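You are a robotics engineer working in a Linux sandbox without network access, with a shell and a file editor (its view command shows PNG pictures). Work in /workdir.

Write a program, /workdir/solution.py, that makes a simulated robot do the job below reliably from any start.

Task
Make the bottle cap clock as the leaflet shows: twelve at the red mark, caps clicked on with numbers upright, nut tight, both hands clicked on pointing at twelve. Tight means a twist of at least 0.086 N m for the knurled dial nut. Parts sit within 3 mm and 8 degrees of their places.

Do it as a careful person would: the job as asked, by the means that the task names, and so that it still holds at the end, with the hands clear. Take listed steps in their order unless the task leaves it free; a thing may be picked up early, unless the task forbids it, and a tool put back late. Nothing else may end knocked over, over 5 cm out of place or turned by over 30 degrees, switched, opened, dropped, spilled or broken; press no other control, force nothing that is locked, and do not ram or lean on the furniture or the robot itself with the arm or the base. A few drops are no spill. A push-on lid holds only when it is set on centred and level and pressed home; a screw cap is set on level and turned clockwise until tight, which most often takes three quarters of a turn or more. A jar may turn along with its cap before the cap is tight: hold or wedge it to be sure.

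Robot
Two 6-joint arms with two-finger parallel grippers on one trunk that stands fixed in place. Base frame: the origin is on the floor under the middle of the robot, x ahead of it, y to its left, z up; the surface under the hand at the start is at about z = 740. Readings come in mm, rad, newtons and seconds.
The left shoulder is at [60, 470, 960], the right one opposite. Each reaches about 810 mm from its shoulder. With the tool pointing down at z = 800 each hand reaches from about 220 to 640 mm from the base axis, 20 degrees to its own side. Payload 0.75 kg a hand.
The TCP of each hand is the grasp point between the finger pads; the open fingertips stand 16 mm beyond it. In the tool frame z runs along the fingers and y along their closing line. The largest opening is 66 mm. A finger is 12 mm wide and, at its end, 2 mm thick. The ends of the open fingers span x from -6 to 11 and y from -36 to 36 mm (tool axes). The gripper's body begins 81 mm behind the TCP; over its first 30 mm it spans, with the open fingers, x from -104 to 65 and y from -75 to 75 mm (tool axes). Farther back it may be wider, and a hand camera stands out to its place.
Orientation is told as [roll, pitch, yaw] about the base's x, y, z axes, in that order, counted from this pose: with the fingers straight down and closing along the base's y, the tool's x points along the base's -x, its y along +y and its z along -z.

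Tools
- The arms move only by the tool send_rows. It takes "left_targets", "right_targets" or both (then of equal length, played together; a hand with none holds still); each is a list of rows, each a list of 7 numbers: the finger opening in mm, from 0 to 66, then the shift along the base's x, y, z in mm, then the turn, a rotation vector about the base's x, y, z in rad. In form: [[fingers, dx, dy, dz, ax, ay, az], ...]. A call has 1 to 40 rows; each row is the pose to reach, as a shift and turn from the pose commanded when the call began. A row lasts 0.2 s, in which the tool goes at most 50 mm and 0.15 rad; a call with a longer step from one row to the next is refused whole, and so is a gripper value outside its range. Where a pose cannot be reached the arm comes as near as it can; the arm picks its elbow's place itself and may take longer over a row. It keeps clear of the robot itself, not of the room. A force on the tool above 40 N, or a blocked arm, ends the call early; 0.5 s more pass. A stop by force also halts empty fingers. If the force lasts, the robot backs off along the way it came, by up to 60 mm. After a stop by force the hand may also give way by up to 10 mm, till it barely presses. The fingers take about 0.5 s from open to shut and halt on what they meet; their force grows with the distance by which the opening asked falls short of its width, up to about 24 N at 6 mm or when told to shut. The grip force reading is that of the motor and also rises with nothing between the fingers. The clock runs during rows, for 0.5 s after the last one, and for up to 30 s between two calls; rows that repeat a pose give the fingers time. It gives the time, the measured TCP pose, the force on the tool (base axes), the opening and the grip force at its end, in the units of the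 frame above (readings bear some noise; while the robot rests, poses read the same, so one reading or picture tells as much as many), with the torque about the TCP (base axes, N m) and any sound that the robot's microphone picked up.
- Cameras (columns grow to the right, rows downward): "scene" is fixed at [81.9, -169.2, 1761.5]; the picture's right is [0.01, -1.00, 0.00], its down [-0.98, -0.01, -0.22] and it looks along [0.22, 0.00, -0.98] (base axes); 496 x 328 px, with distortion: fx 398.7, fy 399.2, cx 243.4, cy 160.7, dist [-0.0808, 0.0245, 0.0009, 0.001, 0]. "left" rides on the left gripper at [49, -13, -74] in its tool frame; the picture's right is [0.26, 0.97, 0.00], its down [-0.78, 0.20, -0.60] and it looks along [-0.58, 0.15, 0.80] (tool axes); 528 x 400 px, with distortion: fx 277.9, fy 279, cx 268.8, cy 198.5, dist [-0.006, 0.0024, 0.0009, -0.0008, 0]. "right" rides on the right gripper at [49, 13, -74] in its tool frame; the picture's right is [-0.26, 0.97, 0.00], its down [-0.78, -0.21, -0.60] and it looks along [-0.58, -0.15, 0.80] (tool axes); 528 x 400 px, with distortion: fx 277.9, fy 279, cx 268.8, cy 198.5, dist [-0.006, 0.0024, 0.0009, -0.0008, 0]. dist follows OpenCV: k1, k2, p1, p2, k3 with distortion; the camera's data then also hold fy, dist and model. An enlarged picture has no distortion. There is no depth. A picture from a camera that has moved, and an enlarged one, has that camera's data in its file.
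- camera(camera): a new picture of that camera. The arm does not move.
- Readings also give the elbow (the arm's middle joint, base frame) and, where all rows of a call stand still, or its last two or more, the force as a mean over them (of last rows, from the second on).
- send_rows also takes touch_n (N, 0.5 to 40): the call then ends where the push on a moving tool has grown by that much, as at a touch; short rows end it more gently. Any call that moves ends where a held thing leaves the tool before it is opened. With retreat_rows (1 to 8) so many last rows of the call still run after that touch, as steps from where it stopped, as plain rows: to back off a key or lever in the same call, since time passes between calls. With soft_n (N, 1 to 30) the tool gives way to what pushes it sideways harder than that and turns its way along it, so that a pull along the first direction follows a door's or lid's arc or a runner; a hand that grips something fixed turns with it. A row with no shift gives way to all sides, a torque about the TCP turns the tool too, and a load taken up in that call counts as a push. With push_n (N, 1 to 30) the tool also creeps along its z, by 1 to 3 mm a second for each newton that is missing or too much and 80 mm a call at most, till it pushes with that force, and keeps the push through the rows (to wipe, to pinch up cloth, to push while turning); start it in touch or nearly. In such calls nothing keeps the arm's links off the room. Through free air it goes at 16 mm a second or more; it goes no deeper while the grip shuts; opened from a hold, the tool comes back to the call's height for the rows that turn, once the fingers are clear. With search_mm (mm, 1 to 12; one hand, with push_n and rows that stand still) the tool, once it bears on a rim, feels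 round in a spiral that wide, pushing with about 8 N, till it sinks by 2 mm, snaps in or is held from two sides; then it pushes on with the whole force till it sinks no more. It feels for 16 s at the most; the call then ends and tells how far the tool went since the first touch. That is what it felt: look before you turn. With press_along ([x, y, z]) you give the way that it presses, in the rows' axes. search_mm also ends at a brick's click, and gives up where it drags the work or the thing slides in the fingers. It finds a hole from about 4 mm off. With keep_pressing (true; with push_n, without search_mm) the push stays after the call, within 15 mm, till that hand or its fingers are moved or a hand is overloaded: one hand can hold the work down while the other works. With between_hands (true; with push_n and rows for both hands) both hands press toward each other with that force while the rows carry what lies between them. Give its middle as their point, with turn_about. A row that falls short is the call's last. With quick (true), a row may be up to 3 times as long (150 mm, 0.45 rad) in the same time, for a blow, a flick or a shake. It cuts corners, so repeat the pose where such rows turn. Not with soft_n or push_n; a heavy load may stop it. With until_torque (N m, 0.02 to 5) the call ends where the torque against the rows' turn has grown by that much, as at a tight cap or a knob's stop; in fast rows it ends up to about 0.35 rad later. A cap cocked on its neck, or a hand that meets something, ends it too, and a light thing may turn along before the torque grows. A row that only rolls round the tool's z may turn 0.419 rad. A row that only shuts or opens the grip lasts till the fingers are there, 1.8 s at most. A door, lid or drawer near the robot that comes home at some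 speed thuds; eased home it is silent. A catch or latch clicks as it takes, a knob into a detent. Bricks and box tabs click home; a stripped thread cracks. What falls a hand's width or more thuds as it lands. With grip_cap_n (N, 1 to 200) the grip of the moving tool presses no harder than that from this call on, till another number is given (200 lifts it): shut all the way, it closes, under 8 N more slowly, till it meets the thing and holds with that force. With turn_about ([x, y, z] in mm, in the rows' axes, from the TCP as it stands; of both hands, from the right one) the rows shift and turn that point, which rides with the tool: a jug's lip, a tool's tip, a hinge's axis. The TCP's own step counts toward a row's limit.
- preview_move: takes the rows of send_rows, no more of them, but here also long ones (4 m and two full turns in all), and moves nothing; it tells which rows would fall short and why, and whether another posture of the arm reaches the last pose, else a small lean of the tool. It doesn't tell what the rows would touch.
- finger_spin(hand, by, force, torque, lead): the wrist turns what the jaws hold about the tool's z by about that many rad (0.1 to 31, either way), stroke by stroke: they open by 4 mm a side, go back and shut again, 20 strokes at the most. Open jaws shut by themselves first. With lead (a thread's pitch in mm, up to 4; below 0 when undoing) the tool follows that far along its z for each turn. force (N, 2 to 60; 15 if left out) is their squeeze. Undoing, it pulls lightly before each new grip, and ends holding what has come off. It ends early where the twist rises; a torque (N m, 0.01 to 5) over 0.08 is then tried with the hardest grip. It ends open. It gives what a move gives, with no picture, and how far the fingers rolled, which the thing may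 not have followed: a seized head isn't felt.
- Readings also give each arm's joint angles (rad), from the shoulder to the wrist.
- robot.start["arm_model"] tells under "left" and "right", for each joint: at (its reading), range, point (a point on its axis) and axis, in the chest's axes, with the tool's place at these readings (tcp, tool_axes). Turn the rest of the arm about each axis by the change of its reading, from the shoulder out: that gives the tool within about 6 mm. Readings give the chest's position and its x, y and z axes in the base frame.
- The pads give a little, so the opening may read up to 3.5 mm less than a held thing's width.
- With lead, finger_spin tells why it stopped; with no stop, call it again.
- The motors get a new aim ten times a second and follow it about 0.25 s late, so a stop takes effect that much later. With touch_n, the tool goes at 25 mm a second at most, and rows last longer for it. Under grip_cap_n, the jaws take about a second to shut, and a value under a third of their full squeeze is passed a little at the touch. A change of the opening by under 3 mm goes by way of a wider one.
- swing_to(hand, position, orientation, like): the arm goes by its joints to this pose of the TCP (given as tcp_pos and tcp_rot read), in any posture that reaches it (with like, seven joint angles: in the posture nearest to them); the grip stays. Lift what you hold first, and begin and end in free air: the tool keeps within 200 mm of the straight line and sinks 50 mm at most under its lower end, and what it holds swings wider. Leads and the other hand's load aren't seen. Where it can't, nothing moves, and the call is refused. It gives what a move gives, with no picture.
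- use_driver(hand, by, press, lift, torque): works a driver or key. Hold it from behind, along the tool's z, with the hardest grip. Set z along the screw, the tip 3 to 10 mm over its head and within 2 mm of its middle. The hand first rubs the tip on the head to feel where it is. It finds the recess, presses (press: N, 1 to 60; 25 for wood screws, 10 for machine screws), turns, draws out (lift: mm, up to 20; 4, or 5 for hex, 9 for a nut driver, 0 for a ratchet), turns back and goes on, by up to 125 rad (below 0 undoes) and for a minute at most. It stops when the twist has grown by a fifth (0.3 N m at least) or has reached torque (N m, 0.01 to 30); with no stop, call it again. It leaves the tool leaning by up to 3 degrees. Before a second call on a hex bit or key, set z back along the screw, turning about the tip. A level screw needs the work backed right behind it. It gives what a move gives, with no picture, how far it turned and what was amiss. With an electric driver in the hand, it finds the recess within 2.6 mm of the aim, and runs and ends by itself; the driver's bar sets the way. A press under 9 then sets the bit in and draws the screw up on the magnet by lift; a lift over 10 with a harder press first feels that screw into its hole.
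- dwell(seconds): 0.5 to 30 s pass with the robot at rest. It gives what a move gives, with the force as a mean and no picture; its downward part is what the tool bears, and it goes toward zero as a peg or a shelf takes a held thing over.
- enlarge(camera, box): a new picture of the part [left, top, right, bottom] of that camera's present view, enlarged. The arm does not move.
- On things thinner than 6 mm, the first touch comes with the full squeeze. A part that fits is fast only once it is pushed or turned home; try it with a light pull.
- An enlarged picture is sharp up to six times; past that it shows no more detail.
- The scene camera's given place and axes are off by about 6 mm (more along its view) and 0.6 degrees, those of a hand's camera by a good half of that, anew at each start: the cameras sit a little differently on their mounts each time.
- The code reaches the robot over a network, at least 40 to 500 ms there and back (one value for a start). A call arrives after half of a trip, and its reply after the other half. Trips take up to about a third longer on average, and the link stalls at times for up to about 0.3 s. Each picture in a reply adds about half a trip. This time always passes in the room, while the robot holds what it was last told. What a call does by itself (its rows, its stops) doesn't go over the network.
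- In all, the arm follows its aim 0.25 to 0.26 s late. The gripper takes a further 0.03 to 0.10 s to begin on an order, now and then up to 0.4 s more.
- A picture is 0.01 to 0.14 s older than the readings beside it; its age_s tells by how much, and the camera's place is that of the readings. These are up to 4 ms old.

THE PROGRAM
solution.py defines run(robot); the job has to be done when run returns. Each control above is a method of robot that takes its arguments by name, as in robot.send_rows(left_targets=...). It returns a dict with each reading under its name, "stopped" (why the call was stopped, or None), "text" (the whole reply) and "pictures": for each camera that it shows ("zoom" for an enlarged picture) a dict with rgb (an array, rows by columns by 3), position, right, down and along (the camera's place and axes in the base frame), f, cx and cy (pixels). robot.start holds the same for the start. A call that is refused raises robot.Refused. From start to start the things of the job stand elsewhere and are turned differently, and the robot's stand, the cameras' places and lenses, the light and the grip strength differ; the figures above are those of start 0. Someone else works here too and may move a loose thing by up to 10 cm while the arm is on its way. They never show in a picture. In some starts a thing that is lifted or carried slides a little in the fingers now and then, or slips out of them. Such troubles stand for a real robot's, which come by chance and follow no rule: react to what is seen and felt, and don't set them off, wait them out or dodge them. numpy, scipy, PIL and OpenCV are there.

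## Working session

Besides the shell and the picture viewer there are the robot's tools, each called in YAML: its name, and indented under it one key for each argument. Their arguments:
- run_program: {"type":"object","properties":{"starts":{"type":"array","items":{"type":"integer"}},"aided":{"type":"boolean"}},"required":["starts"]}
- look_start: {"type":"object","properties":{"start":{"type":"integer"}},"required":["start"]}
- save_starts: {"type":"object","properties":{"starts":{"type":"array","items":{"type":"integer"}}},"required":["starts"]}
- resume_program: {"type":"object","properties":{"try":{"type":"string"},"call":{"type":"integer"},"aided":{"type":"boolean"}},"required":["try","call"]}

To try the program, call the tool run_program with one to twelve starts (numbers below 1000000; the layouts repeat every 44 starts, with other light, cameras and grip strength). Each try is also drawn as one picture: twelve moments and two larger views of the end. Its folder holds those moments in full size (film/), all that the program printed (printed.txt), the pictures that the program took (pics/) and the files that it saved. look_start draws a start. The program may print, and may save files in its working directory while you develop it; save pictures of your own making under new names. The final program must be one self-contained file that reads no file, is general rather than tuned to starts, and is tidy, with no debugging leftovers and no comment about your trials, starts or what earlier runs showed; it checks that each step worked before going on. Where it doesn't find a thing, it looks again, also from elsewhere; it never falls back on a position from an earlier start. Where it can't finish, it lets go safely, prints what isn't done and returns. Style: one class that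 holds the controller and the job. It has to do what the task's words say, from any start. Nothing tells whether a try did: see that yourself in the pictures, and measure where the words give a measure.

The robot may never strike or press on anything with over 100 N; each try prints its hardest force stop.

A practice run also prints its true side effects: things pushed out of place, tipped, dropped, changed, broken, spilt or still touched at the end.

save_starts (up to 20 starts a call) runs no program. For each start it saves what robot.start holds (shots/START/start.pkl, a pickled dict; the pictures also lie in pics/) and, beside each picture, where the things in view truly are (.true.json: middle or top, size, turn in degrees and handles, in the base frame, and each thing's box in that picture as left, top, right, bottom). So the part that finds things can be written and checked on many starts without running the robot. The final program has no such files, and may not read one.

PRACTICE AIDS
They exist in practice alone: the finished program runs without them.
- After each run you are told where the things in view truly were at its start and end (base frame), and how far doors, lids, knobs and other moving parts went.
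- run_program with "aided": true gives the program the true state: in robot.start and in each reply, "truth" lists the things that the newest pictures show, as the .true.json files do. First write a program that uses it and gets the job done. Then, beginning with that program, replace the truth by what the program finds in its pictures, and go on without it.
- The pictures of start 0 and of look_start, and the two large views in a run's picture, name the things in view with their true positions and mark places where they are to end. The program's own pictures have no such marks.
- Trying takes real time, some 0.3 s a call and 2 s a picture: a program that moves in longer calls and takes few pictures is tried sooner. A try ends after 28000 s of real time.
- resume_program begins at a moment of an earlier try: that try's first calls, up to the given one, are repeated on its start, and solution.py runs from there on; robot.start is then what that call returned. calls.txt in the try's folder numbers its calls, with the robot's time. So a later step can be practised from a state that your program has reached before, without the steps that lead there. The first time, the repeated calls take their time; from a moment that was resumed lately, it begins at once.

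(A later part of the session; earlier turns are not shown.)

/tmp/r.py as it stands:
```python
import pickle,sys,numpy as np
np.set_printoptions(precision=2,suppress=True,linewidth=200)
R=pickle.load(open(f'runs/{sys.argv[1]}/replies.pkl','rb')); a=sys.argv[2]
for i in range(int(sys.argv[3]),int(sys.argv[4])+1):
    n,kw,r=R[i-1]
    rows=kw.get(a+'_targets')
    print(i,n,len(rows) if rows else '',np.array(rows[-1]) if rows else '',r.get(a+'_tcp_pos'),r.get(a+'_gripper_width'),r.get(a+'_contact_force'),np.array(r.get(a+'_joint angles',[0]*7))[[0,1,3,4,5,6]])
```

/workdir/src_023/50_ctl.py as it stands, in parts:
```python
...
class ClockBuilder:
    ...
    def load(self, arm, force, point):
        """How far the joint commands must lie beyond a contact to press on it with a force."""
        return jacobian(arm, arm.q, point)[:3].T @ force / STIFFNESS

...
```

run_program:
  starts: [220,221,223,226,229,231,233,238,247,252,257,263]

```text
start 220: the program ran to its end; ended at 1635 s after 1048 calls; force stops 0; side effects: none; picture: runs/024_start220/film.png
truly, at the start (base frame, mm): clock dial middle [376.0, -126.0, 773.0], turned -89.0 degrees; brass washer middle [353.0, 179.0, 758.0], turned 91.0 degrees; number one cap middle [373.0, -298.0, 760.0], turned -69.0 degrees; number two cap middle [440.0, 47.0, 760.0], turned -124.0 degrees; number three cap middle [374.0, -363.0, 760.0], turned -81.0 degrees; number four cap middle [300.0, 46.0, 760.0], turned -34.0 degrees; number five cap middle [439.0, 112.0, 760.0], turned -104.0 degrees; number six cap middle [443.0, -297.0, 760.0], turned -59.0 degrees; number seven cap middle [299.0, 111.0, 760.0], turned -149.0 degrees; number eight cap middle [444.0, -362.0, 760.0], turned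 -77.0 degrees; number nine cap middle [370.0, 46.0, 760.0], turned -114.0 degrees; number ten cap middle [303.0, -298.0, 760.0], turned -49.0 degrees; number eleven cap middle [304.0, -363.0, 760.0], turned -97.0 degrees; number twelve cap middle [369.0, 111.0, 760.0], turned -134.0 degrees; knurled dial nut middle [423.0, 180.0, 758.0], turned 91.0 degrees; hour hand middle [331.0, -431.0, 760.0], turned -89.0 degrees
truly, at the end (base frame, mm): clock dial middle [348.0, -116.0, 773.0], turned -90.0 degrees; brass washer middle [348.0, -116.0, 776.0], turned 4.0 degrees; number one cap middle [430.0, -163.0, 778.0], turned -90.0 degrees; number two cap middle [395.0, -197.0, 778.0], turned -91.0 degrees; number three cap middle [348.0, -210.0, 778.0], turned -90.0 degrees; number four cap middle [301.0, -197.0, 778.0], turned -90.0 degrees; number five cap middle [267.0, -163.0, 778.0], turned -91.0 degrees; number six cap middle [254.0, -116.0, 778.0], turned -90.0 degrees; number seven cap middle [267.0, -69.0, 778.0], turned -95.0 degrees; number eight cap middle [301.0, -34.0, 778.0], turned -90.0 degrees; number nine cap middle [348.0, -22.0, 778.0], turned -90.0 degrees; number ten cap middle [395.0, -35.0, 778.0], turned -88.0 degrees; number eleven cap middle [430.0, -69.0, 778.0], turned -88.0 degrees; number twelve cap middle [442.0, -116.0, 778.0], turned -93.0 degrees; knurled dial nut middle [348.0, -116.0, 780.0], turned -24.0 degrees; hour hand middle [364.0, -116.0, 787.0], turned -90.0 degrees
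The clock is made.

start 221: the program ran to its end; ended at 2536 s after 1581 calls; force stops 1, the hardest at 43 N; side effects: none; picture: runs/024_start221/film.png
truly, at the start (base frame, mm): clock dial middle [480.0, -110.0, 773.0], turned -90.0 degrees; brass washer middle [458.0, 194.0, 758.0], turned 90.0 degrees; number one cap middle [476.0, -282.0, 760.0], turned -70.0 degrees; number two cap middle [544.0, 62.0, 760.0], turned -125.0 degrees; number three cap middle [476.0, -347.0, 760.0], turned -82.0 degrees; number four cap middle [404.0, 61.0, 760.0], turned -35.0 degrees; number five cap middle [544.0, 127.0, 760.0], turned -105.0 degrees; number six cap middle [546.0, -282.0, 760.0], turned -60.0 degrees; number seven cap middle [404.0, 126.0, 760.0], turned -150.0 degrees; number eight cap middle [546.0, -347.0, 760.0], turned -78.0 degrees; number nine cap middle [474.0, 61.0, 760.0], turned -115.0 degrees; number ten cap middle [406.0, -283.0, 760.0], turned -50.0 degrees; number eleven cap middle [406.0, -348.0, 760.0], turned -98.0 degrees; number twelve cap middle [474.0, 126.0, 760.0], turned -135.0 degrees; knurled dial nut middle [528.0, 195.0, 758.0], turned 90.0 degrees; hour hand middle [432.0, -416.0, 760.0], turned -90.0 degrees
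truly, at the end (base frame, mm): clock dial middle [465.0, -78.0, 773.0], turned -99.0 degrees; number one cap middle [538.0, -137.0, 778.0], turned -98.0 degrees; number three cap middle [451.0, -171.0, 778.0], turned -99.0 degrees; number four cap middle [406.0, -151.0, 778.0], turned -100.0 degrees; number five cap middle [377.0, -112.0, 778.0], turned -99.0 degrees; number six cap middle [372.0, -64.0, 778.0], turned -95.0 degrees; number seven cap middle [391.0, -19.0, 778.0], turned -94.0 degrees; number eight cap middle [431.0, 10.0, 778.0], turned -98.0 degrees; number nine cap middle [479.0, 15.0, 778.0], turned -98.0 degrees; number ten cap middle [524.0, -5.0, 778.0], turned -97.0 degrees; number eleven cap middle [552.0, -44.0, 778.0], turned -98.0 degrees; number twelve cap middle [558.0, -92.0, 778.0], turned -99.0 degrees; knurled dial nut middle [465.0, -78.0, 780.0], turned -28.0 degrees; hour hand middle [481.0, -80.0, 787.0], turned -99.0 degrees; minute hand middle [491.0, -82.0, 793.0], turned -99.0 degrees; clock project board middle [461.0, -110.0, 751.0], turned -90.0 degrees
637s #369 SETBACK the cap 4 cannot be brought to its place with this grip
1404s #869 SETBACK the right arm cannot reach [569. -49. 846.]
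The clock is made.

start 223: the program ran to its end; ended at 1856 s after 1343 calls; force stops 0; side effects: none; picture: runs/024_start223/film.png
truly, at the start (base frame, mm): clock dial middle [520.0, -13.0, 773.0], turned -89.0 degrees; brass washer middle [497.0, 292.0, 758.0], turned 91.0 degrees; number one cap middle [516.0, -185.0, 760.0], turned -69.0 degrees; number two cap middle [583.0, 160.0, 760.0], turned -124.0 degrees; number three cap middle [517.0, -250.0, 760.0], turned -81.0 degrees; number four cap middle [443.0, 158.0, 760.0], turned -34.0 degrees; number five cap middle [582.0, 225.0, 760.0], turned -104.0 degrees; number six cap middle [586.0, -184.0, 760.0], turned -59.0 degrees; number seven cap middle [442.0, 223.0, 760.0], turned -149.0 degrees; number eight cap middle [587.0, -249.0, 760.0], turned -77.0 degrees; number nine cap middle [513.0, 159.0, 760.0], turned -114.0 degrees; number ten cap middle [446.0, -186.0, 760.0], turned -49.0 degrees; number eleven cap middle [447.0, -251.0, 760.0], turned -97.0 degrees; number twelve cap middle [512.0, 224.0, 760.0], turned -134.0 degrees; knurled dial nut middle [567.0, 292.0, 758.0], turned 91.0 degrees; hour hand middle [474.0, -319.0, 760.0], turned -89.0 degrees
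truly, at the end (base frame, mm): clock dial middle [491.0, -28.0, 773.0], turned -79.0 degrees; number one cap middle [580.0, -59.0, 778.0], turned -81.0 degrees; number two cap middle [552.0, -99.0, 778.0], turned -79.0 degrees; number three cap middle [509.0, -121.0, 778.0], turned -79.0 degrees; number four cap middle [460.0, -117.0, 778.0], turned -79.0 degrees; number five cap middle [420.0, -90.0, 778.0], turned -79.0 degrees; number six cap middle [398.0, -46.0, 778.0], turned -77.0 degrees; number seven cap middle [402.0, 2.0, 778.0], turned -80.0 degrees; number eight cap middle [429.0, 43.0, 778.0], turned -79.0 degrees; number nine cap middle [473.0, 64.0, 778.0], turned -82.0 degrees; number ten cap middle [521.0, 61.0, 778.0], turned -79.0 degrees; number eleven cap middle [562.0, 33.0, 778.0], turned -77.0 degrees; number twelve cap middle [583.0, -10.0, 778.0], turned -80.0 degrees; knurled dial nut middle [491.0, -28.0, 780.0], turned 80.0 degrees; hour hand middle [506.0, -24.0, 787.0], turned -75.0 degrees; minute hand middle [517.0, -23.0, 793.0], turned -79.0 degrees
The clock is made.

start 226: the program ran to its end; ended at 1687 s after 1227 calls; force stops 0; side effects: none; picture: runs/024_start226/film.png
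truly, at the start (base frame, mm): clock dial middle [461.0, -73.0, 773.0], turned -91.0 degrees; brass washer middle [446.0, 232.0, 758.0], turned 89.0 degrees; number one cap middle [454.0, -245.0, 760.0], turned -71.0 degrees; number two cap middle [529.0, 98.0, 760.0], turned -126.0 degrees; number three cap middle [453.0, -310.0, 760.0], turned -83.0 degrees; number four cap middle [389.0, 100.0, 760.0], turned -36.0 degrees; number five cap middle [530.0, 163.0, 760.0], turned -106.0 degrees; number six cap middle [524.0, -246.0, 760.0], turned -61.0 degrees; number seven cap middle [390.0, 165.0, 760.0], turned -151.0 degrees; number eight cap middle [523.0, -311.0, 760.0], turned -79.0 degrees; number nine cap middle [459.0, 99.0, 760.0], turned -116.0 degrees; number ten cap middle [384.0, -244.0, 760.0], turned -51.0 degrees; number eleven cap middle [383.0, -309.0, 760.0], turned -99.0 degrees; number twelve cap middle [460.0, 164.0, 760.0], turned -136.0 degrees; knurled dial nut middle [516.0, 231.0, 758.0], turned 89.0 degrees; hour hand middle [408.0, -377.0, 760.0], turned -91.0 degrees
truly, at the end (base frame, mm): clock dial middle [416.0, -83.0, 773.0], turned -95.0 degrees; number one cap middle [492.0, -137.0, 778.0], turned -96.0 degrees; number two cap middle [455.0, -168.0, 778.0], turned -96.0 degrees; number three cap middle [407.0, -176.0, 778.0], turned -95.0 degrees; number four cap middle [361.0, -159.0, 778.0], turned -96.0 degrees; number five cap middle [330.0, -122.0, 778.0], turned -97.0 degrees; number six cap middle [322.0, -74.0, 778.0], turned -94.0 degrees; number seven cap middle [339.0, -28.0, 778.0], turned -97.0 degrees; number eight cap middle [377.0, 3.0, 778.0], turned -95.0 degrees; number nine cap middle [425.0, 11.0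, 778.0], turned -95.0 degrees; number ten cap middle [470.0, -6.0, 778.0], turned -96.0 degrees; number eleven cap middle [501.0, -44.0, 778.0], turned -98.0 degrees; number twelve cap middle [509.0, -92.0, 778.0], turned -96.0 degrees; knurled dial nut middle [416.0, -83.0, 780.0], turned -31.0 degrees; hour hand middle [432.0, -84.0, 787.0], turned -95.0 degrees; minute hand middle [443.0, -85.0, 793.0], turned -96.0 degrees
The clock is made.

start 229: the program ran to its end; ended at 1573 s after 1059 calls; force stops 0; side effects: none; picture: runs/024_start229/film.png
truly, at the start (base frame, mm): clock dial middle [464.0, -15.0, 773.0], turned -90.0 degrees; brass washer middle [446.0, 290.0, 758.0], turned 90.0 degrees; number one cap middle [458.0, -187.0, 760.0], turned -70.0 degrees; number two cap middle [530.0, 157.0, 760.0], turned -125.0 degrees; number three cap middle [458.0, -252.0, 760.0], turned -82.0 degrees; number four cap middle [390.0, 158.0, 760.0], turned -35.0 degrees; number five cap middle [530.0, 222.0, 760.0], turned -105.0 degrees; number six cap middle [528.0, -187.0, 760.0], turned -60.0 degrees; number seven cap middle [390.0, 223.0, 760.0], turned -150.0 degrees; number eight cap middle [528.0, -252.0, 760.0], turned -78.0 degrees; number nine cap middle [460.0, 157.0, 760.0], turned -115.0 degrees; number ten cap middle [388.0, -186.0, 760.0], turned -50.0 degrees; number eleven cap middle [388.0, -251.0, 760.0], turned -98.0 degrees; number twelve cap middle [460.0, 222.0, 760.0], turned -135.0 degrees; knurled dial nut middle [516.0, 290.0, 758.0], turned 90.0 degrees; hour hand middle [413.0, -319.0, 760.0], turned -90.0 degrees
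truly, at the end (base frame, mm): clock dial middle [418.0, -31.0, 773.0], turned -95.0 degrees; number one cap middle [496.0, -85.0, 778.0], turned -95.0 degrees; number two cap middle [458.0, -116.0, 778.0], turned -97.0 degrees; number three cap middle [411.0, -125.0, 778.0], turned -94.0 degrees; number four cap middle [365.0, -108.0, 778.0], turned -94.0 degrees; number five cap middle [333.0, -71.0, 778.0], turned -95.0 degrees; number six cap middle [325.0, -23.0, 778.0], turned -95.0 degrees; number seven cap middle [341.0, 22.0, 778.0], turned -93.0 degrees; number eight cap middle [378.0, 54.0, 778.0], turned -94.0 degrees; number nine cap middle [426.0, 62.0, 778.0], turned -96.0 degrees; number ten cap middle [472.0, 46.0, 778.0], turned -94.0 degrees; number eleven cap middle [503.0, 9.0, 778.0], turned -96.0 degrees; number twelve cap middle [512.0, -39.0, 778.0], turned -93.0 degrees; knurled dial nut middle [418.0, -31.0, 780.0], turned 62.0 degrees; hour hand middle [434.0, -33.0, 787.0], turned -95.0 degrees; minute hand middle [445.0, -34.0, 793.0], turned -95.0 degrees
The clock is made.

start 231: the program ran to its end; ended at 1333 s after 937 calls; force stops 0; side effects: none; picture: runs/024_start231/film.png
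truly, at the start (base frame, mm): clock dial middle [418.0, -125.0, 773.0], turned -91.0 degrees; brass washer middle [405.0, 181.0, 758.0], turned 89.0 degrees; number one cap middle [409.0, -297.0, 760.0], turned -71.0 degrees; number two cap middle [486.0, 46.0, 760.0], turned -126.0 degrees; number three cap middle [407.0, -361.0, 760.0], turned -83.0 degrees; number four cap middle [347.0, 49.0, 760.0], turned -36.0 degrees; number five cap middle [488.0, 111.0, 760.0], turned -106.0 degrees; number six cap middle [479.0, -298.0, 760.0], turned -61.0 degrees; number seven cap middle [348.0, 114.0, 760.0], turned -151.0 degrees; number eight cap middle [477.0, -363.0, 760.0], turned -79.0 degrees; number nine cap middle [416.0, 47.0, 760.0], turned -116.0 degrees; number ten cap middle [339.0, -295.0, 760.0], turned -51.0 degrees; number eleven cap middle [337.0, -360.0, 760.0], turned -99.0 degrees; number twelve cap middle [418.0, 112.0, 760.0], turned -136.0 degrees; hour hand middle [362.0, -428.0, 760.0], turned -91.0 degrees; minute hand middle [468.0, -431.0, 760.0], turned -91.0 degrees
truly, at the end (base frame, mm): clock dial middle [355.0, -119.0, 773.0], turned -94.0 degrees; brass washer middle [355.0, -119.0, 776.0], turned -11.0 degrees; number one cap middle [433.0, -172.0, 778.0], turned -94.0 degrees; number two cap middle [396.0, -204.0, 778.0], turned -95.0 degrees; number three cap middle [348.0, -213.0, 778.0], turned -94.0 degrees; number four cap middle [302.0, -197.0, 778.0], turned -95.0 degrees; number five cap middle [271.0, -160.0, 778.0], turned -94.0 degrees; number six cap middle [262.0, -112.0, 778.0], turned -95.0 degrees; number seven cap middle [278.0, -66.0, 778.0], turned -94.0 degrees; number eight cap middle [315.0, -35.0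, 778.0], turned -94.0 degrees; number nine cap middle [363.0, -26.0, 778.0], turned -93.0 degrees; number ten cap middle [409.0, -42.0, 778.0], turned -94.0 degrees; number eleven cap middle [440.0, -79.0, 778.0], turned -95.0 degrees; number twelve cap middle [449.0, -127.0, 778.0], turned -94.0 degrees; knurled dial nut middle [355.0, -119.0, 780.0], turned -48.0 degrees; hour hand middle [371.0, -121.0, 787.0], turned -95.0 degrees
The clock is made.

start 233: the program ran to its end; ended at 1730 s after 1180 calls; force stops 0; side effects: none; picture: runs/024_start233/film.png
truly, at the start (base frame, mm): clock dial middle [510.0, -25.0, 773.0], turned -90.0 degrees; brass washer middle [487.0, 280.0, 758.0], turned 90.0 degrees; number one cap middle [506.0, -197.0, 760.0], turned -70.0 degrees; number two cap middle [573.0, 148.0, 760.0], turned -125.0 degrees; number three cap middle [507.0, -262.0, 760.0], turned -82.0 degrees; number four cap middle [433.0, 147.0, 760.0], turned -35.0 degrees; number five cap middle [573.0, 213.0, 760.0], turned -105.0 degrees; number six cap middle [576.0, -196.0, 760.0], turned -60.0 degrees; number seven cap middle [433.0, 212.0, 760.0], turned -150.0 degrees; number eight cap middle [577.0, -261.0, 760.0], turned -78.0 degrees; number nine cap middle [503.0, 147.0, 760.0], turned -115.0 degrees; number ten cap middle [436.0, -197.0, 760.0], turned -50.0 degrees; number eleven cap middle [437.0, -262.0, 760.0], turned -98.0 degrees; number twelve cap middle [503.0, 212.0, 760.0], turned -135.0 degrees; knurled dial nut middle [557.0, 281.0, 758.0], turned 90.0 degrees; hour hand middle [463.0, -330.0, 760.0], turned -90.0 degrees
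truly, at the end (base frame, mm): clock dial middle [473.0, -41.0, 773.0], turned -93.0 degrees; number one cap middle [552.0, -92.0, 778.0], turned -93.0 degrees; number two cap middle [516.0, -124.0, 778.0], turned -92.0 degrees; number three cap middle [468.0, -135.0, 778.0], turned -92.0 degrees; number four cap middle [422.0, -120.0, 778.0], turned -93.0 degrees; number five cap middle [389.0, -84.0, 778.0], turned -93.0 degrees; number six cap middle [379.0, -36.0, 778.0], turned -90.0 degrees; number seven cap middle [393.0, 10.0, 778.0], turned -91.0 degrees; number eight cap middle [429.0, 43.0, 778.0], turned -92.0 degrees; number nine cap middle [477.0, 53.0, 778.0], turned -92.0 degrees; number ten cap middle [523.0, 38.0, 778.0], turned -94.0 degrees; number eleven cap middle [556.0, 2.0, 778.0], turned -93.0 degrees; number twelve cap middle [566.0, -45.0, 778.0], turned -93.0 degrees; knurled dial nut middle [473.0, -41.0, 780.0], turned 60.0 degrees; hour hand middle [489.0, -41.0, 787.0], turned -93.0 degrees; minute hand middle [499.0, -42.0, 793.0], turned -93.0 degrees
The clock is made.

start 238: the program ran to its end; ended at 2158 s after 1332 calls; force stops 0; side effects: none; picture: runs/024_start238/film.png
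truly, at the start (base frame, mm): clock dial middle [379.0, -12.0, 773.0], turned -91.0 degrees; brass washer middle [362.0, 294.0, 758.0], turned 89.0 degrees; number one cap middle [373.0, -184.0, 760.0], turned -71.0 degrees; number two cap middle [446.0, 160.0, 760.0], turned -126.0 degrees; number three cap middle [372.0, -249.0, 760.0], turned -83.0 degrees; number four cap middle [306.0, 161.0, 760.0], turned -36.0 degrees; number five cap middle [446.0, 225.0, 760.0], turned -106.0 degrees; number six cap middle [443.0, -184.0, 760.0], turned -61.0 degrees; number seven cap middle [306.0, 226.0, 760.0], turned -151.0 degrees; number eight cap middle [442.0, -249.0, 760.0], turned -79.0 degrees; number nine cap middle [376.0, 160.0, 760.0], turned -116.0 degrees; number ten cap middle [303.0, -183.0, 760.0], turned -51.0 degrees; number eleven cap middle [302.0, -248.0, 760.0], turned -99.0 degrees; number twelve cap middle [376.0, 225.0, 760.0], turned -136.0 degrees; knurled dial nut middle [432.0, 293.0, 758.0], turned 89.0 degrees; hour hand middle [328.0, -316.0, 760.0], turned -91.0 degrees
truly, at the end (base frame, mm): clock dial middle [367.0, -39.0, 773.0], turned -102.0 degrees; number one cap middle [437.0, -102.0, 778.0], turned -99.0 degrees; number five cap middle [277.0, -69.0, 778.0], turned -98.0 degrees; number six cap middle [274.0, -20.0, 778.0], turned -101.0 degrees; number seven cap middle [296.0, 23.0, 778.0], turned -98.0 degrees; number eight cap middle [337.0, 50.0, 778.0], turned -103.0 degrees; number nine cap middle [385.0, 53.0, 778.0], turned -102.0 degrees; number ten cap middle [429.0, 31.0, 778.0], turned -100.0 degrees; number eleven cap middle [456.0, -10.0, 778.0], turned -101.0 degrees; number twelve cap middle [459.0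, -58.0, 778.0], turned -102.0 degrees; knurled dial nut middle [367.0, -39.0, 780.0], turned -118.0 degrees; hour hand middle [382.0, -43.0, 787.0], turned -102.0 degrees; minute hand middle [393.0, -44.0, 793.0], turned -100.0 degrees; teal t-shirt middle [559.0, -528.0, 776.0], its own corners (two of the hem, then the upper outer ends) [[555.0, -449.0, 745.0], [563.0, -521.0, 745.0], [461.0, -577.0, 745.0], [636.0, -473.0, 745.0]], the middle of its top edge [536.0, -612.0, 749.0], 20% lying open; shirt basket middle [550.0, -525.0, 765.0], turned -180.0 degrees; clock project board middle [359.0, -12.0, 751.0], turned -91.0 degrees
299s #169 SETBACK the fingers did not close well on the cap 12
352s #206 SETBACK the cap 12 cannot be brought to its place with this grip
1190s #749 SETBACK the cap 11 is no longer between the fingers
The clock is made.

start 247: the program ran to its end; ended at 1575 s after 1052 calls; force stops 0; side effects: none; picture: runs/024_start247/film.png
truly, at the start (base frame, mm): clock dial middle [426.0, -127.0, 773.0], turned -87.0 degrees; brass washer middle [455.0, 180.0, 758.0], turned 90.0 degrees; number one cap middle [470.0, -297.0, 760.0], turned -70.0 degrees; number two cap middle [540.0, 47.0, 760.0], turned -125.0 degrees; number three cap middle [470.0, -362.0, 760.0], turned -82.0 degrees; number four cap middle [400.0, 47.0, 760.0], turned -35.0 degrees; number five cap middle [540.0, 112.0, 760.0], turned -105.0 degrees; number six cap middle [540.0, -297.0, 760.0], turned -60.0 degrees; number seven cap middle [400.0, 112.0, 760.0], turned -150.0 degrees; number eight cap middle [540.0, -362.0, 760.0], turned -78.0 degrees; number nine cap middle [470.0, 47.0, 760.0], turned -115.0 degrees; number ten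 cap middle [400.0, -297.0, 760.0], turned -50.0 degrees; number eleven cap middle [400.0, -362.0, 760.0], turned -98.0 degrees; number twelve cap middle [470.0, 112.0, 760.0], turned -135.0 degrees; knurled dial nut middle [525.0, 180.0, 758.0], turned 90.0 degrees; hour hand middle [426.0, -430.0, 760.0], turned -90.0 degrees
truly, at the end (base frame, mm): clock dial middle [403.0, -87.0, 773.0], turned -86.0 degrees; number one cap middle [487.0, -129.0, 778.0], turned -86.0 degrees; number two cap middle [455.0, -165.0, 778.0], turned -86.0 degrees; number three cap middle [409.0, -181.0, 778.0], turned -86.0 degrees; number four cap middle [361.0, -172.0, 778.0], turned -85.0 degrees; number five cap middle [324.0, -140.0, 778.0], turned -87.0 degrees; number six cap middle [309.0, -93.0, 778.0], turned -86.0 degrees; number seven cap middle [318.0, -46.0, 778.0], turned -88.0 degrees; number eight cap middle [350.0, -9.0, 778.0], turned -85.0 degrees; number nine cap middle [396.0, 7.0, 778.0], turned -87.0 degrees; number ten cap middle [444.0, -3.0, 778.0], turned -86.0 degrees; number eleven cap middle [481.0, -35.0, 778.0], turned -82.0 degrees; number twelve cap middle [496.0, -81.0, 778.0], turned -86.0 degrees; knurled dial nut middle [403.0, -87.0, 780.0], turned -23.0 degrees; hour hand middle [418.0, -86.0, 787.0], turned -86.0 degrees; minute hand middle [429.0, -86.0, 793.0], turned -86.0 degrees
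1084s #743 SETBACK the washer is no longer between the fingers
The clock is made.

start 252: the program ran to its end; ended at 1941 s after 1239 calls; force stops 0; side effects: none; picture: runs/024_start252/film.png
truly, at the start (base frame, mm): clock dial middle [525.0, -25.0, 773.0], turned -90.0 degrees; brass washer middle [505.0, 280.0, 758.0], turned 90.0 degrees; number one cap middle [520.0, -197.0, 760.0], turned -70.0 degrees; number two cap middle [590.0, 147.0, 760.0], turned -125.0 degrees; number three cap middle [520.0, -262.0, 760.0], turned -82.0 degrees; number four cap middle [450.0, 147.0, 760.0], turned -35.0 degrees; number five cap middle [590.0, 212.0, 760.0], turned -105.0 degrees; number six cap middle [590.0, -197.0, 760.0], turned -60.0 degrees; number seven cap middle [450.0, 212.0, 760.0], turned -150.0 degrees; number eight cap middle [590.0, -262.0, 760.0], turned -78.0 degrees; number nine cap middle [520.0, 147.0, 760.0], turned -115.0 degrees; number ten cap middle [450.0, -197.0, 760.0], turned -50.0 degrees; number eleven cap middle [450.0, -262.0, 760.0], turned -98.0 degrees; number twelve cap middle [520.0, 212.0, 760.0], turned -135.0 degrees; knurled dial nut middle [575.0, 280.0, 758.0], turned 90.0 degrees; hour hand middle [476.0, -330.0, 760.0], turned -90.0 degrees
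truly, at the end (base frame, mm): clock dial middle [491.0, -45.0, 773.0], turned -87.0 degrees; number one cap middle [575.0, -87.0, 778.0], turned -86.0 degrees; number two cap middle [543.0, -123.0, 778.0], turned -86.0 degrees; number three cap middle [497.0, -139.0, 778.0], turned -86.0 degrees; number four cap middle [449.0, -129.0, 778.0], turned -89.0 degrees; number five cap middle [413.0, -96.0, 778.0], turned -83.0 degrees; number six cap middle [397.0, -50.0, 778.0], turned -84.0 degrees; number seven cap middle [407.0, -3.0, 778.0], turned -87.0 degrees; number eight cap middle [439.0, 34.0, 778.0], turned -86.0 degrees; number nine cap middle [486.0, 49.0, 778.0], turned -87.0 degrees; number ten cap middle [533.0, 39.0, 778.0], turned -87.0 degrees; number eleven cap middle [570.0, 7.0, 778.0], turned -87.0 degrees; number twelve cap middle [585.0, -39.0, 778.0], turned -86.0 degrees; knurled dial nut middle [491.0, -45.0, 780.0], turned 34.0 degrees; hour hand middle [507.0, -44.0, 787.0], turned -87.0 degrees; minute hand middle [518.0, -43.0, 793.0], turned -87.0 degrees
The clock is made.

start 257: the program ran to its end; ended at 2109 s after 1376 calls; force stops 0; side effects: none; picture: runs/024_start257/film.png
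truly, at the start (base frame, mm): clock dial middle [520.0, -16.0, 773.0], turned -90.0 degrees; brass washer middle [497.0, 289.0, 758.0], turned 90.0 degrees; number one cap middle [516.0, -188.0, 760.0], turned -70.0 degrees; number two cap middle [583.0, 157.0, 760.0], turned -125.0 degrees; number three cap middle [517.0, -253.0, 760.0], turned -82.0 degrees; number four cap middle [443.0, 156.0, 760.0], turned -35.0 degrees; number five cap middle [583.0, 222.0, 760.0], turned -105.0 degrees; number six cap middle [586.0, -187.0, 760.0], turned -60.0 degrees; number seven cap middle [443.0, 221.0, 760.0], turned -150.0 degrees; number eight cap middle [587.0, -252.0, 760.0], turned -78.0 degrees; number nine cap middle [513.0, 156.0, 760.0], turned -115.0 degrees; number ten cap middle [446.0, -188.0, 760.0], turned -50.0 degrees; number eleven cap middle [447.0, -253.0, 760.0], turned -98.0 degrees; number twelve cap middle [513.0, 221.0, 760.0], turned -135.0 degrees; knurled dial nut middle [567.0, 290.0, 758.0], turned 90.0 degrees; hour hand middle [473.0, -321.0, 760.0], turned -90.0 degrees
truly, at the end (base frame, mm): clock dial middle [493.0, -26.0, 773.0], turned -83.0 degrees; number one cap middle [580.0, -63.0, 778.0], turned -86.0 degrees; number two cap middle [549.0, -101.0, 778.0], turned -83.0 degrees; number three cap middle [504.0, -119.0, 778.0], turned -83.0 degrees; number four cap middle [456.0, -112.0, 778.0], turned -80.0 degrees; number five cap middle [418.0, -82.0, 778.0], turned -84.0 degrees; number six cap middle [400.0, -37.0, 778.0], turned -81.0 degrees; number seven cap middle [407.0, 11.0, 778.0], turned -83.0 degrees; number eight cap middle [437.0, 50.0, 778.0], turned -84.0 degrees; number nine cap middle [482.0, 68.0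, 778.0], turned -84.0 degrees; number ten cap middle [530.0, 61.0, 778.0], turned -84.0 degrees; number eleven cap middle [568.0, 31.0, 778.0], turned -83.0 degrees; number twelve cap middle [587.0, -15.0, 778.0], turned -83.0 degrees; knurled dial nut middle [493.0, -26.0, 780.0], turned 66.0 degrees; hour hand middle [509.0, -24.0, 787.0], turned -83.0 degrees; minute hand middle [520.0, -22.0, 793.0], turned -83.0 degrees
619s #398 SETBACK stopped in row 11 (left hand): the held thing left the tool; the commanded pose is now the measured one
706s #445 SETBACK the fingers did not close well on the cap 4
729s #460 SETBACK the fingers did not close well on the cap 4
766s #485 SETBACK the fingers did not close well on the cap 4
789s #500 SETBACK the fingers did not close well on the cap 4
819s #520 SETBACK the fingers did not close well on the cap 4
857s #546 SETBACK stopped in row 3 (right hand): the held thing left the tool; the commanded pose is now the measured one
The clock is made.

start 263: the program ran to its end; ended at 2181 s after 1487 calls; force stops 0; side effects: none; picture: runs/024_start263/film.png
truly, at the start (base frame, mm): clock dial middle [521.0, -27.0, 773.0], turned -88.0 degrees; number one cap middle [521.0, -199.0, 760.0], turned -68.0 degrees; number two cap middle [582.0, 147.0, 760.0], turned -123.0 degrees; number three cap middle [523.0, -264.0, 760.0], turned -80.0 degrees; number four cap middle [442.0, 143.0, 760.0], turned -33.0 degrees; number five cap middle [580.0, 212.0, 760.0], turned -103.0 degrees; number six cap middle [591.0, -197.0, 760.0], turned -58.0 degrees; number seven cap middle [440.0, 208.0, 760.0], turned -148.0 degrees; number eight cap middle [593.0, -262.0, 760.0], turned -76.0 degrees; number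 nine cap middle [512.0, 145.0, 760.0], turned -113.0 degrees; number ten cap middle [451.0, -201.0, 760.0], turned -48.0 degrees; number eleven cap middle [453.0, -266.0, 760.0], turned -96.0 degrees; number twelve cap middle [510.0, 210.0, 760.0], turned -133.0 degrees; knurled dial nut middle [563.0, 279.0, 758.0], turned 92.0 degrees; hour hand middle [480.0, -333.0, 760.0], turned -88.0 degrees; minute hand middle [586.0, -331.0, 760.0], turned -88.0 degrees
truly, at the end (base frame, mm): clock dial middle [490.0, -7.0, 773.0], turned -94.0 degrees; number one cap middle [568.0, -59.0, 778.0], turned -95.0 degrees; number two cap middle [532.0, -91.0, 778.0], turned -94.0 degrees; number three cap middle [484.0, -101.0, 778.0], turned -92.0 degrees; number four cap middle [438.0, -85.0, 778.0], turned -94.0 degrees; number five cap middle [406.0, -48.0, 778.0], turned -95.0 degrees; number six cap middle [396.0, 0.0, 778.0], turned -93.0 degrees; number seven cap middle [412.0, 46.0, 778.0], turned -94.0 degrees; number eight cap middle [449.0, 78.0, 778.0], turned -94.0 degrees; number nine cap middle [497.0, 87.0, 778.0], turned -94.0 degrees; number ten cap middle [543.0, 71.0, 778.0], turned -94.0 degrees; number eleven cap middle [575.0, 35.0, 778.0], turned -93.0 degrees; number twelve cap middle [584.0, -13.0, 778.0], turned -94.0 degrees; knurled dial nut middle [490.0, -7.0, 780.0], turned 65.0 degrees; hour hand middle [506.0, -8.0, 787.0], turned -95.0 degrees; minute hand middle [517.0, -8.0, 793.0], turned -93.0 degrees
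340s #209 SETBACK stopped in row 16 (right hand): the held thing left the tool; the commanded pose is now the measured one
498s #323 SETBACK stopped in row 5 (right hand): the held thing left the tool; the commanded pose is now the measured one
1863s #1271 SETBACK the fingers did not close well on the minute hand
1875s #1277 SETBACK the minute hand is not where it was
2042s #1381 SETBACK the minute hand does not go on
The clock is made.
```

```bash
cd /workdir; ls runs/024_start238 runs/024_start238/film | head -40; grep -B14 -A12 "passed its limit" runs/024_start221/trace.txt | cut -c1-190 | head -60
```

```text
runs/024_start238:
calls.txt
film
film.png
log.pkl
pics
printed.txt
replies.pkl
solution.py
state_103.pkl
state_1202.pkl
state_1249.pkl
state_258.pkl
state_291.pkl
state_350.pkl
state_390.pkl
state_449.pkl
state_500.pkl
state_540.pkl
state_593.pkl
state_629.pkl
state_672.pkl
state_724.pkl
state_839.pkl
state_885.pkl
trace.txt

runs/024_start238/film:
00_0s.png
01_53s.png
02_111s.png
03_205s.png
04_327s.png
05_498s.png
06_723s.png
07_892s.png
08_1097s.png
09_1427s.png
10_1756s.png
11_2158s.png
1333s #822 bring [ 484.2  -102.08] [ 474.2  -107.08] 30.74 1.12 False
1333s #822 plan cap 11 right 0.4 53.32
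1341s #825   seen 22 [-0.83 -1.53  0.46] 0.01
1350s #832   seen 0 [-0.68 -0.22  0.55] 0.01
1359s #838   at grip [0.13 0.35 0.22]
1361s #839   width 31.5
1368s #842   dial [-0.07  0.43  0.14]
1368s #843   held 31.5 True [-0.52 -0.65  0.57] [ 8.21 -6.94  0.21]
1386s #855   unsettled [ 2.15  1.47 25.81]
1386s #856   dial [ 0.17  0.35 -0.31]
1386s #857   held 31.5 True [-0.14 -0.17  0.23] [-0.14 -0.04 -0.11]
1404s #869   unsettled [ 5.93  4.7  53.05]
1404s #869   hover [ 5.93  4.7  58.55]
1404s #869 SETBACK the right arm cannot reach [569. -49. 846.]
  [872] send_rows ['stopped in row 9 (right hand): the force on the tool passed its limit at 43 N (the readings are from after the stop); the commanded pose is now the measured one']
1416s #876 dial? [(2, 58), (0, 13), (9, 64), (3, 28), (3, 14), (0, 20)]
1416s #876 dial moved [17.36 31.67  0.11] 2.24 [(55, 67), (20, 20), (42, 42), (16, 16), (8, 8), (20, 20)]
1420s #878   held 31.5 True [-0.18 -0.29 -0.13] [ 5.05 -3.46  0.1 ]
1437s #890   unsettled [-1.47 -0.4  -3.48]
1439s #891    down [1.34 2.38 2.74]
1441s #892    down [1.28 2.4  2.76]
1447s #896 plan cap 11 right 0.6 47.16
1453s #899   seen 22 [ 0.04 -1.08 -0.1 ] 0.0
1460s #904   seen 0 [-0.07  0.12  0.11] 0.0
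1462s #905   at grip [0.27 0.64 0.88]
1463s #906   touch [0.81 1.07 0.81]
1465s #907   width 30.0
```

View /workdir/runs/024_start238/film.png

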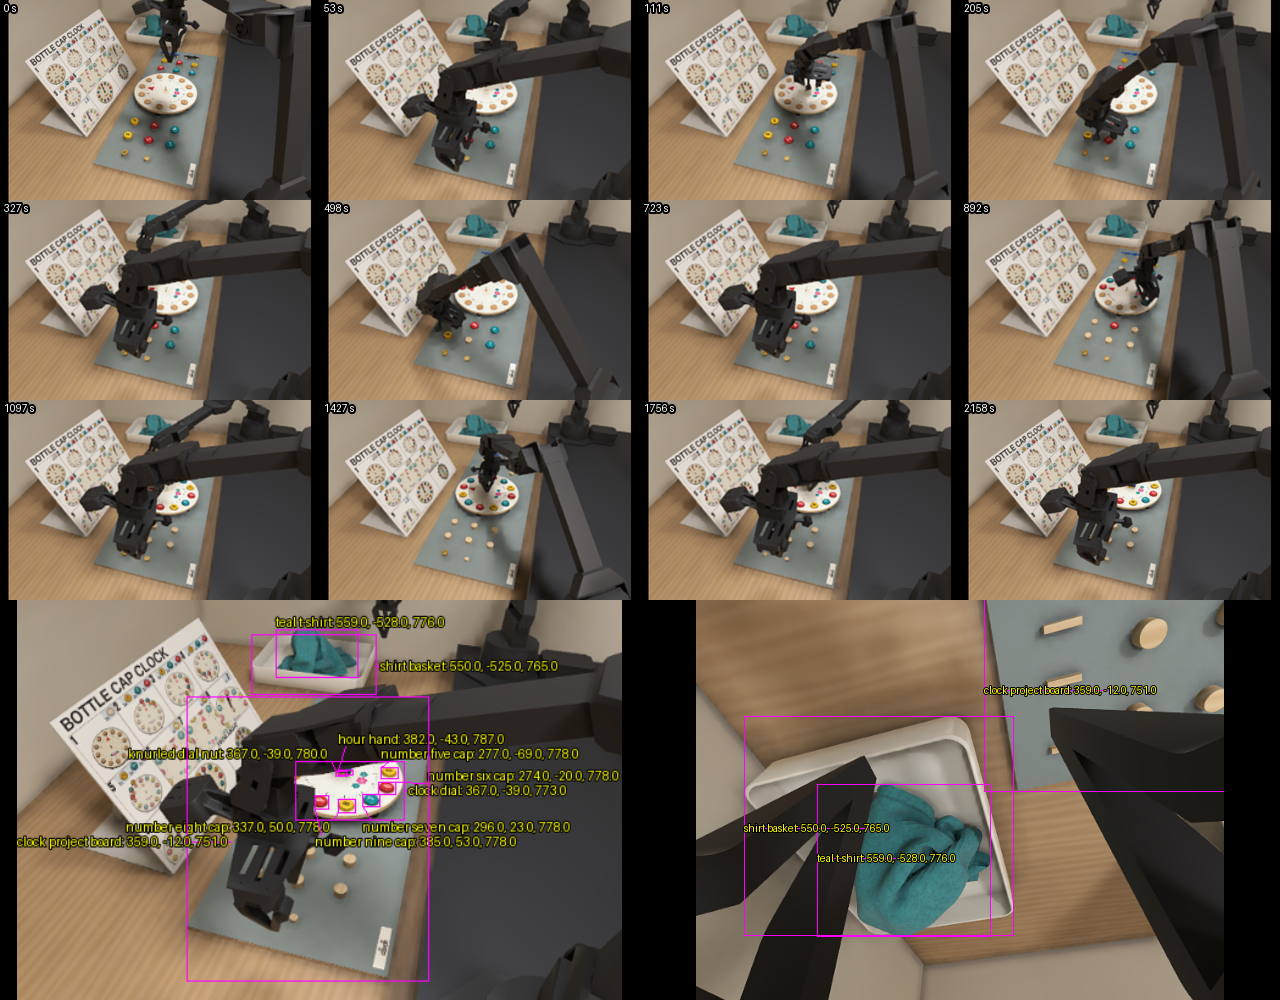

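```bash
cd /workdir; python3 /tmp/r.py 024_start221 right 839 876 | cut -c1-200; python3 - <<'E'
import pickle
R=pickle.load(open('runs/024_start221/replies.pkl','rb'))
for i in (841,845,850,860,871): print(i+1,[l for l in R[i][2]['text'].split('\n') if not l.startswith(('left_','right_','chest'))])
st=pickle.load(open('shots/1/start.pkl','rb')); print(st['arm_model']['right']['range'])
E
```

```text
839 send_rows 4 [ 0.    0.2   0.27  0.13  0.   -0.    0.  ] [405.5, -339.1, 773.3] 31.5 [-1.1, -0.6, -0.4] [ 0.22  0.37  2.25  0.85  0.36 -1.55]
840 send_rows 7 [ 0.   -2.92 -4.08 54.66 -0.02  0.01 -0.01] [406.3, -343.3, 831.2] 31.5 [-0.8, -1.3, 0.6] [ 0.21  0.19  2.23  0.55  0.5  -1.23]
841 send_rows 21 [  0.   157.48 280.87 -29.62  -0.03  -0.     0.1 ] [564.2, -65.1, 792.6] 31.5 [-7.5, -5.8, 1.4] [ 0.64  1.09  0.7   0.14  1.04 -0.5 ]
842 camera   None None None [0 0 0 0 0 0]
843 enlarge   None None None [0 0 0 0 0 0]
844 send_rows 3 [ 0.   -1.52  0.7  -3.48 -0.06  0.03 -0.01] [565.9, -64.3, 792.5] 31.5 [2.4, 1.8, 2.5] [ 0.65  1.17  0.53  0.09  1.18 -0.44]
845 send_rows 3 [ 0.    0.16  1.61  0.37 -0.01  0.01  0.  ] [564.8, -60.9, 792.2] 31.5 [2.4, 1.5, 1.0] [ 0.66  1.22  0.43  0.08  1.25 -0.44]
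846 send_rows 3 [ 0.    3.65  2.46 18.47  0.01 -0.02  0.  ] [567.4, -60.8, 800.6] 31.5 [3.2, 2.1, -0.1] [ 0.66  1.23  0.37  0.07  1.29 -0.44]
847 send_rows 3 [ 0.    1.65  1.57 12.58  0.01 -0.01  0.  ] [567.0, -60.1, 805.8] 31.5 [3.0, 2.7, -1.0] [ 0.66  1.22  0.38  0.08  1.29 -0.44]
848 send_rows 3 [ 0.   -0.18 -0.07 -0.71 -0.    0.    0.  ] [567.4, -60.0, 807.6] 31.5 [2.7, 1.8, -0.5] [ 0.66  1.22  0.38  0.08  1.29 -0.44]
849 send_rows 3 [ 0.    0.42  0.3   2.99  0.   -0.   -0.  ] [568.1, -58.6, 813.4] 31.5 [-2.6, -2.0, -0.6] [ 0.66  1.22  0.36  0.08  1.3  -0.43]
850 send_rows 3 [ 0.    0.53  0.38  4.23  0.   -0.    0.  ] [569.2, -59.1, 814.2] 31.5 [5.8, 4.4, -1.4] [ 0.66  1.21  0.38  0.07  1.29 -0.44]
851 send_rows 3 [ 0.   -0.42  0.15 -1.18 -0.    0.    0.  ] [569.0, -58.1, 814.9] 31.5 [2.1, 1.3, -1.0] [ 0.66  1.21  0.37  0.08  1.29 -0.44]
852 send_rows 3 [ 0.    0.25  0.38  2.55  0.   -0.   -0.  ] [567.5, -58.9, 813.9] 31.5 [-0.6, -1.4, -0.6] [ 0.66  1.21  0.37  0.08  1.3  -0.43]
853 send_rows 3 [ 0.    0.51 -0.02  2.74 -0.   -0.   -0.  ] [566.8, -60.0, 812.6] 31.5 [5.9, 5.0, -0.7] [ 0.66  1.2   0.41  0.08  1.28 -0.44]
854 send_rows 3 [ 0.   -0.56 -0.54 -4.68 -0.    0.    0.  ] [568.8, -58.6, 818.6] 31.5 [-1.0, -0.6, -1.0] [ 0.66  1.21  0.37  0.08  1.3  -0.44]
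855 send_rows 3 [ 0.    1.26  1.    8.59  0.01 -0.01  0.  ] [569.0, -58.7, 819.1] 31.5 [5.3, 4.2, -1.6] [ 0.66  1.2   0.38  0.07  1.3  -0.44]
856 camera   None None None [0 0 0 0 0 0]
857 enlarge   None None None [0 0 0 0 0 0]
858 send_rows 3 [ 0.    1.33  0.51  4.11  0.01 -0.   -0.01] [569.3, -56.9, 825.4] 31.5 [4.4, 3.9, -1.5] [ 0.66  1.19  0.38  0.08  1.29 -0.43]
859 send_rows 3 [ 0.   -0.52 -0.28 -3.01 -0.01  0.    0.  ] [571.3, -56.8, 830.9] 31.5 [-1.1, -0.6, -0.8] [ 0.66  1.2   0.34  0.07  1.32 -0.43]
860 send_rows 3 [ 0.    1.31  0.97  8.89  0.01 -0.01 -0.  ] [571.4, -57.0, 831.8] 31.5 [-2.1, -2.0, -1.1] [ 0.66  1.2   0.34  0.07  1.32 -0.43]
861 send_rows 3 [ 0.   -0.09 -0.07  0.05 -0.    0.    0.  ] [573.0, -54.5, 840.1] 31.5 [-3.1, -1.4, 0.0] [ 0.66  1.21  0.3   0.08  1.34 -0.43]
862 send_rows 3 [ 0.    0.4   0.27  5.2   0.   -0.01 -0.  ] [573.6, -56.0, 838.3] 31.5 [2.6, 2.1, -1.1] [ 0.66  1.2   0.32  0.07  1.32 -0.43]
863 send_rows 3 [ 0.   -0.57 -0.26 -3.75 -0.    0.01  0.  ] [573.1, -54.7, 838.2] 31.5 [3.8, 3.5, -0.7] [ 0.66  1.2   0.33  0.08  1.32 -0.43]
864 send_rows 3 [ 0.   -0.64  0.2  -1.35 -0.    0.    0.  ] [572.4, -55.3, 834.2] 31.5 [5.9, 4.5, -1.0] [ 0.66  1.19  0.36  0.08  1.29 -0.43]
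865 send_rows 3 [ 0.   -0.13 -0.81 -4.43 -0.01  0.   -0.  ] [571.9, -56.4, 832.2] 31.5 [4.9, 2.4, -0.9] [ 0.66  1.18  0.37  0.07  1.29 -0.43]
866 send_rows 3 [ 0.    0.08  0.09  0.46  0.   -0.    0.  ] [570.9, -57.2, 833.3] 31.5 [-3.4, -2.6, -0.6] [ 0.66  1.2   0.34  0.07  1.32 -0.43]
867 send_rows 3 [ 0.    1.6   1.1   9.14  0.01 -0.01 -0.  ] [573.8, -54.5, 839.7] 31.5 [5.8, 4.4, -0.8] [ 0.66  1.19  0.33  0.08  1.31 -0.43]
868 send_rows 3 [ 0.   -0.14 -0.1   1.17 -0.   -0.    0.  ] [573.8, -55.4, 845.1] 31.5 [-2.7, -2.6, -1.4] [ 0.66  1.2   0.3   0.07  1.34 -0.43]
869 send_rows 3 [ 0.    0.32  0.32  5.97  0.   -0.01  0.  ] [573.2, -55.4, 845.6] 31.5 [-1.6, -0.5, -1.2] [ 0.66  1.18  0.33  0.07  1.32 -0.43]
870 send_rows 13 [   0.   -102.99  -68.18  -25.14   -0.25    0.24   -0.35] [471.5, -121.5, 833.6] 31.5 [3.5, 3.4, 0.6] [ 0.72  0.8   1.09 -0.04  1.26 -0.01]
871 camera   None None None [0 0 0 0 0 0]
872 send_rows 9 [  0.    -7.13  56.19 -81.39   0.13  -0.02   0.35] [481.3, -77.2, 791.2] 31.5 [-2.2, -1.7, 3.6] [ 0.73  0.91  1.03  0.06  1.09 -0.35]
873 send_rows 6 [ 0.    1.55  0.86 37.22 -0.   -0.   -0.  ] [485.1, -75.4, 829.6] 31.5 [0.5, 0.4, -0.1] [ 0.73  0.87  0.97  0.06  1.19 -0.34]
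874 swing_to   [479.1, -81.0, 807.3] 31.5 [1.2, 0.2, 0.9] [ 0.73  0.9   0.99  0.05  1.18 -0.34]
875 send_rows 7 [  0.   -16.83 -49.69  50.78  -0.09  -0.01  -0.32] [459.7, -133.4, 852.9] 31.5 [-2.8, -2.8, -0.2] [ 0.72  0.7   1.21 -0.04  1.23 -0.02]
876 camera   None None None [0 0 0 0 0 0]
842 ['taken']
846 ['time: 1373.3', "right joints allow a turn about the tool's z of: [3.491, -2.618]"]
851 ['time: 1380.3', "right joints allow a turn about the tool's z of: [3.491, -2.618]"]
861 ['time: 1392.7', "right joints allow a turn about the tool's z of: [3.491, -2.618]"]
872 ['time: 1410.8', "right joints allow a turn about the tool's z of: [3.316, -2.618]", 'stops so far: 1, the hardest at 43 N', 'stopped in row 9 (right hand): the force on the tool passed its limit at 43 N (the readings are from after the stop); the commanded pose is now the measured one']
[[-3.05433, 3.05433], [-1.81514, 1.22173], [0.0, 0.0], [0.03491, 3.10669], [-3.05433, 3.05433], [-1.8326, 2.19911], [-3.05433, 3.05433]]
```

```bash
cd /workdir; python3 - <<'E'
import pickle,glob,numpy as np
np.set_printoptions(precision=4,suppress=True)
B=[];D=[]
for f in glob.glob('runs/024*/state_*.pkl'):
    for a in pickle.load(open(f,'rb'))['arms']: B.append(a.bias); D.append(a.band)
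B=np.array(B); print(np.percentile(B,[0,1,50,99,100],axis=0)); print(np.percentile(D,[0,50,100],axis=0))
E
awk '$1+0>=600 && $1+0<=960' runs/024_start257/trace.txt | cut -c1-140 | grep -v "survey\|down"
```

```text
[[-0.0064 -0.0532 -0.0417 -0.0061 -0.0115 -0.0161]
 [-0.004  -0.052  -0.036  -0.0042 -0.0092 -0.0055]
 [-0.0002 -0.0413 -0.019  -0.0001 -0.0015 -0.0005]
 [ 0.0038 -0.0266 -0.0102  0.0044  0.0135  0.0053]
 [ 0.006  -0.018  -0.007   0.0093  0.0166  0.007 ]]
[[0.0027 0.0041 0.0028 0.001  0.0009 0.0014]
 [0.0052 0.0124 0.0081 0.0035 0.0035 0.0048]
 [0.0093 0.0216 0.0132 0.0077 0.0066 0.0098]]
616s #396   unsettled [ 5.03 -7.93 43.71]
619s #398 SETBACK stopped in row 11 (left hand): the held thing left the tool; the commanded pose is now the measured one
669s #419 found cap 4 [376.37 132.02 758.54] 0.0
669s #419 plan cap 4 right 0.6 69.36
675s #421   seen 22 [-1.22 -3.23 -1.3 ] 0.03
694s #435   unsettled [-0.15 -0.95 -1.94]
694s #436   seen 0 [-0.03 -0.44 -1.55] 0.02
703s #443   at grip [-0.1  -0.    1.84]
705s #444   touch [0.14 0.54 2.97]
706s #445   width 0.0
706s #445 SETBACK the fingers did not close well on the cap 4
713s #449 plan cap 4 right 0.6 69.88
717s #451   seen 22 [-0.12  0.84 -1.41] 0.02
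721s #454   seen 0 [-0.11 -0.75 -1.59] 0.02
726s #458   at grip [0.14 0.1  1.56]
728s #459   touch [-1.22 -0.7  -2.35]
729s #460   width 0.0
729s #460 SETBACK the fingers did not close well on the cap 4
736s #464 plan cap 4 right 0.6 69.03
741s #466   seen 22 [ 7.19  5.02 -1.24] 0.03
754s #476   seen 0 [ 0.1  -0.24 -1.51] 0.02
763s #483   at grip [-0.62  0.29  1.04]
765s #484   touch [-0.63 -0.96 -1.2 ]
766s #485   width 0.0
766s #485 SETBACK the fingers did not close well on the cap 4
773s #489 plan cap 4 right 0.6 66.06
777s #491   seen 22 [ 7.86 -0.25 -1.43] 0.03
781s #494   seen 0 [ 0.35 -0.24 -1.13] 0.02
786s #498   at grip [-0.28 -0.32  1.72]
788s #499   touch [-1.12  1.07  0.93]
789s #500   width 0.0
789s #500 SETBACK the fingers did not close well on the cap 4
795s #504 plan cap 4 right 0.6 65.2
800s #506   seen 22 [ 3.64  0.93 -0.65] 0.02
805s #510   seen 0 [ 0.23  0.06 -1.32] 0.02
816s #518   at grip [0.15 0.3  1.14]
817s #519   touch [1.27 0.05 0.97]
819s #520   width 0.0
819s #520 SETBACK the fingers did not close well on the cap 4
825s #524 plan cap 4 right 0.6 63.58
829s #526   seen 22 [ 8.4   4.5  -1.19] 0.02
836s #531   seen 0 [-0.01 -0.56 -1.15] 0.01
836s #531   at grip [ 0.63 -0.08  0.8 ]
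838s #532   touch [-1.46  1.46 -1.89]
839s #533   width 31.2
846s #536   dial [ 0.38 -0.18 -0.19]
846s #537   held 31.2 True [-2.31  1.28 -0.01] [-0.71 -0.23  0.28]
852s #542   dial [ 0.13 -0.11 -0.32]
852s #543   held 31.2 True [-0.11 -0.05  0.1 ] [-0.87  0.59  0.17]
857s #546 SETBACK stopped in row 3 (right hand): the held thing left the tool; the commanded pose is now the measured one
866s #552 dial moved [ 3.48  8.55 -0.4 ] 7.8 [(70, 70), (20, 20), (72, 72), (35, 37), (18, 18), (66, 87)]
872s #555 found cap 4 [ 441.84 -101.04  784.7 ] 0.0
872s #555 plan cap 4 right 0.0 30.43
877s #557   seen 22 [-0.29 -1.06  1.22] 0.02
890s #567   seen 0 [-0.11 -0.12  1.07] 0.02
890s #567   at grip [0.32 0.13 0.77]
892s #568   touch [ 0.5   1.1  -0.52]
893s #569   width 31.2
897s #572   dial [ 0.25  0.07 -0.05]
897s #573   held 31.2 True [-0.53  1.07  1.28] [-2.44 -0.32 -1.06]
899s #575   dial [ 0.12  0.08 -0.17]
899s #576   held 31.2 True [-0.12 -0.06  0.26] [-0.56  0.15 -0.24]
899s #576   hover [ 0.01 -0.34  5.96]
908s #583   result [0.04 0.16 1.71] [-2.28  0.17  2.63] False
920s #590    push 8 [-0.24 -0.39 -0.55]
921s #591    push 14 [-0.05 -0.78 -1.38]
923s #592    push 20 [-0.14 -0.52 -1.83]
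926s #596   result [0.18 0.5  0.09] [-1.77 -0.34  2.76] True
926s #596 ===== cap 5
926s #596 bring [477.49 -14.34] [487.49  10.66] 22.58 4.59 False
926s #596 plan cap 5 left 0.4 -74.36
937s #600   seen 22 [-1.96 -0.23  3.02] 0.01
948s #608   seen 0 [-0.25  0.4   0.01] 0.01
950s #610   at grip [-0.58 -0.2  -0.23]
952s #611   width 31.2
958s #614   dial [ 0.4  -0.48  0.46]
958s #615   held 31.2 True [-0.66  0.01  0.65] [-1.55  1.53  0.65]
```

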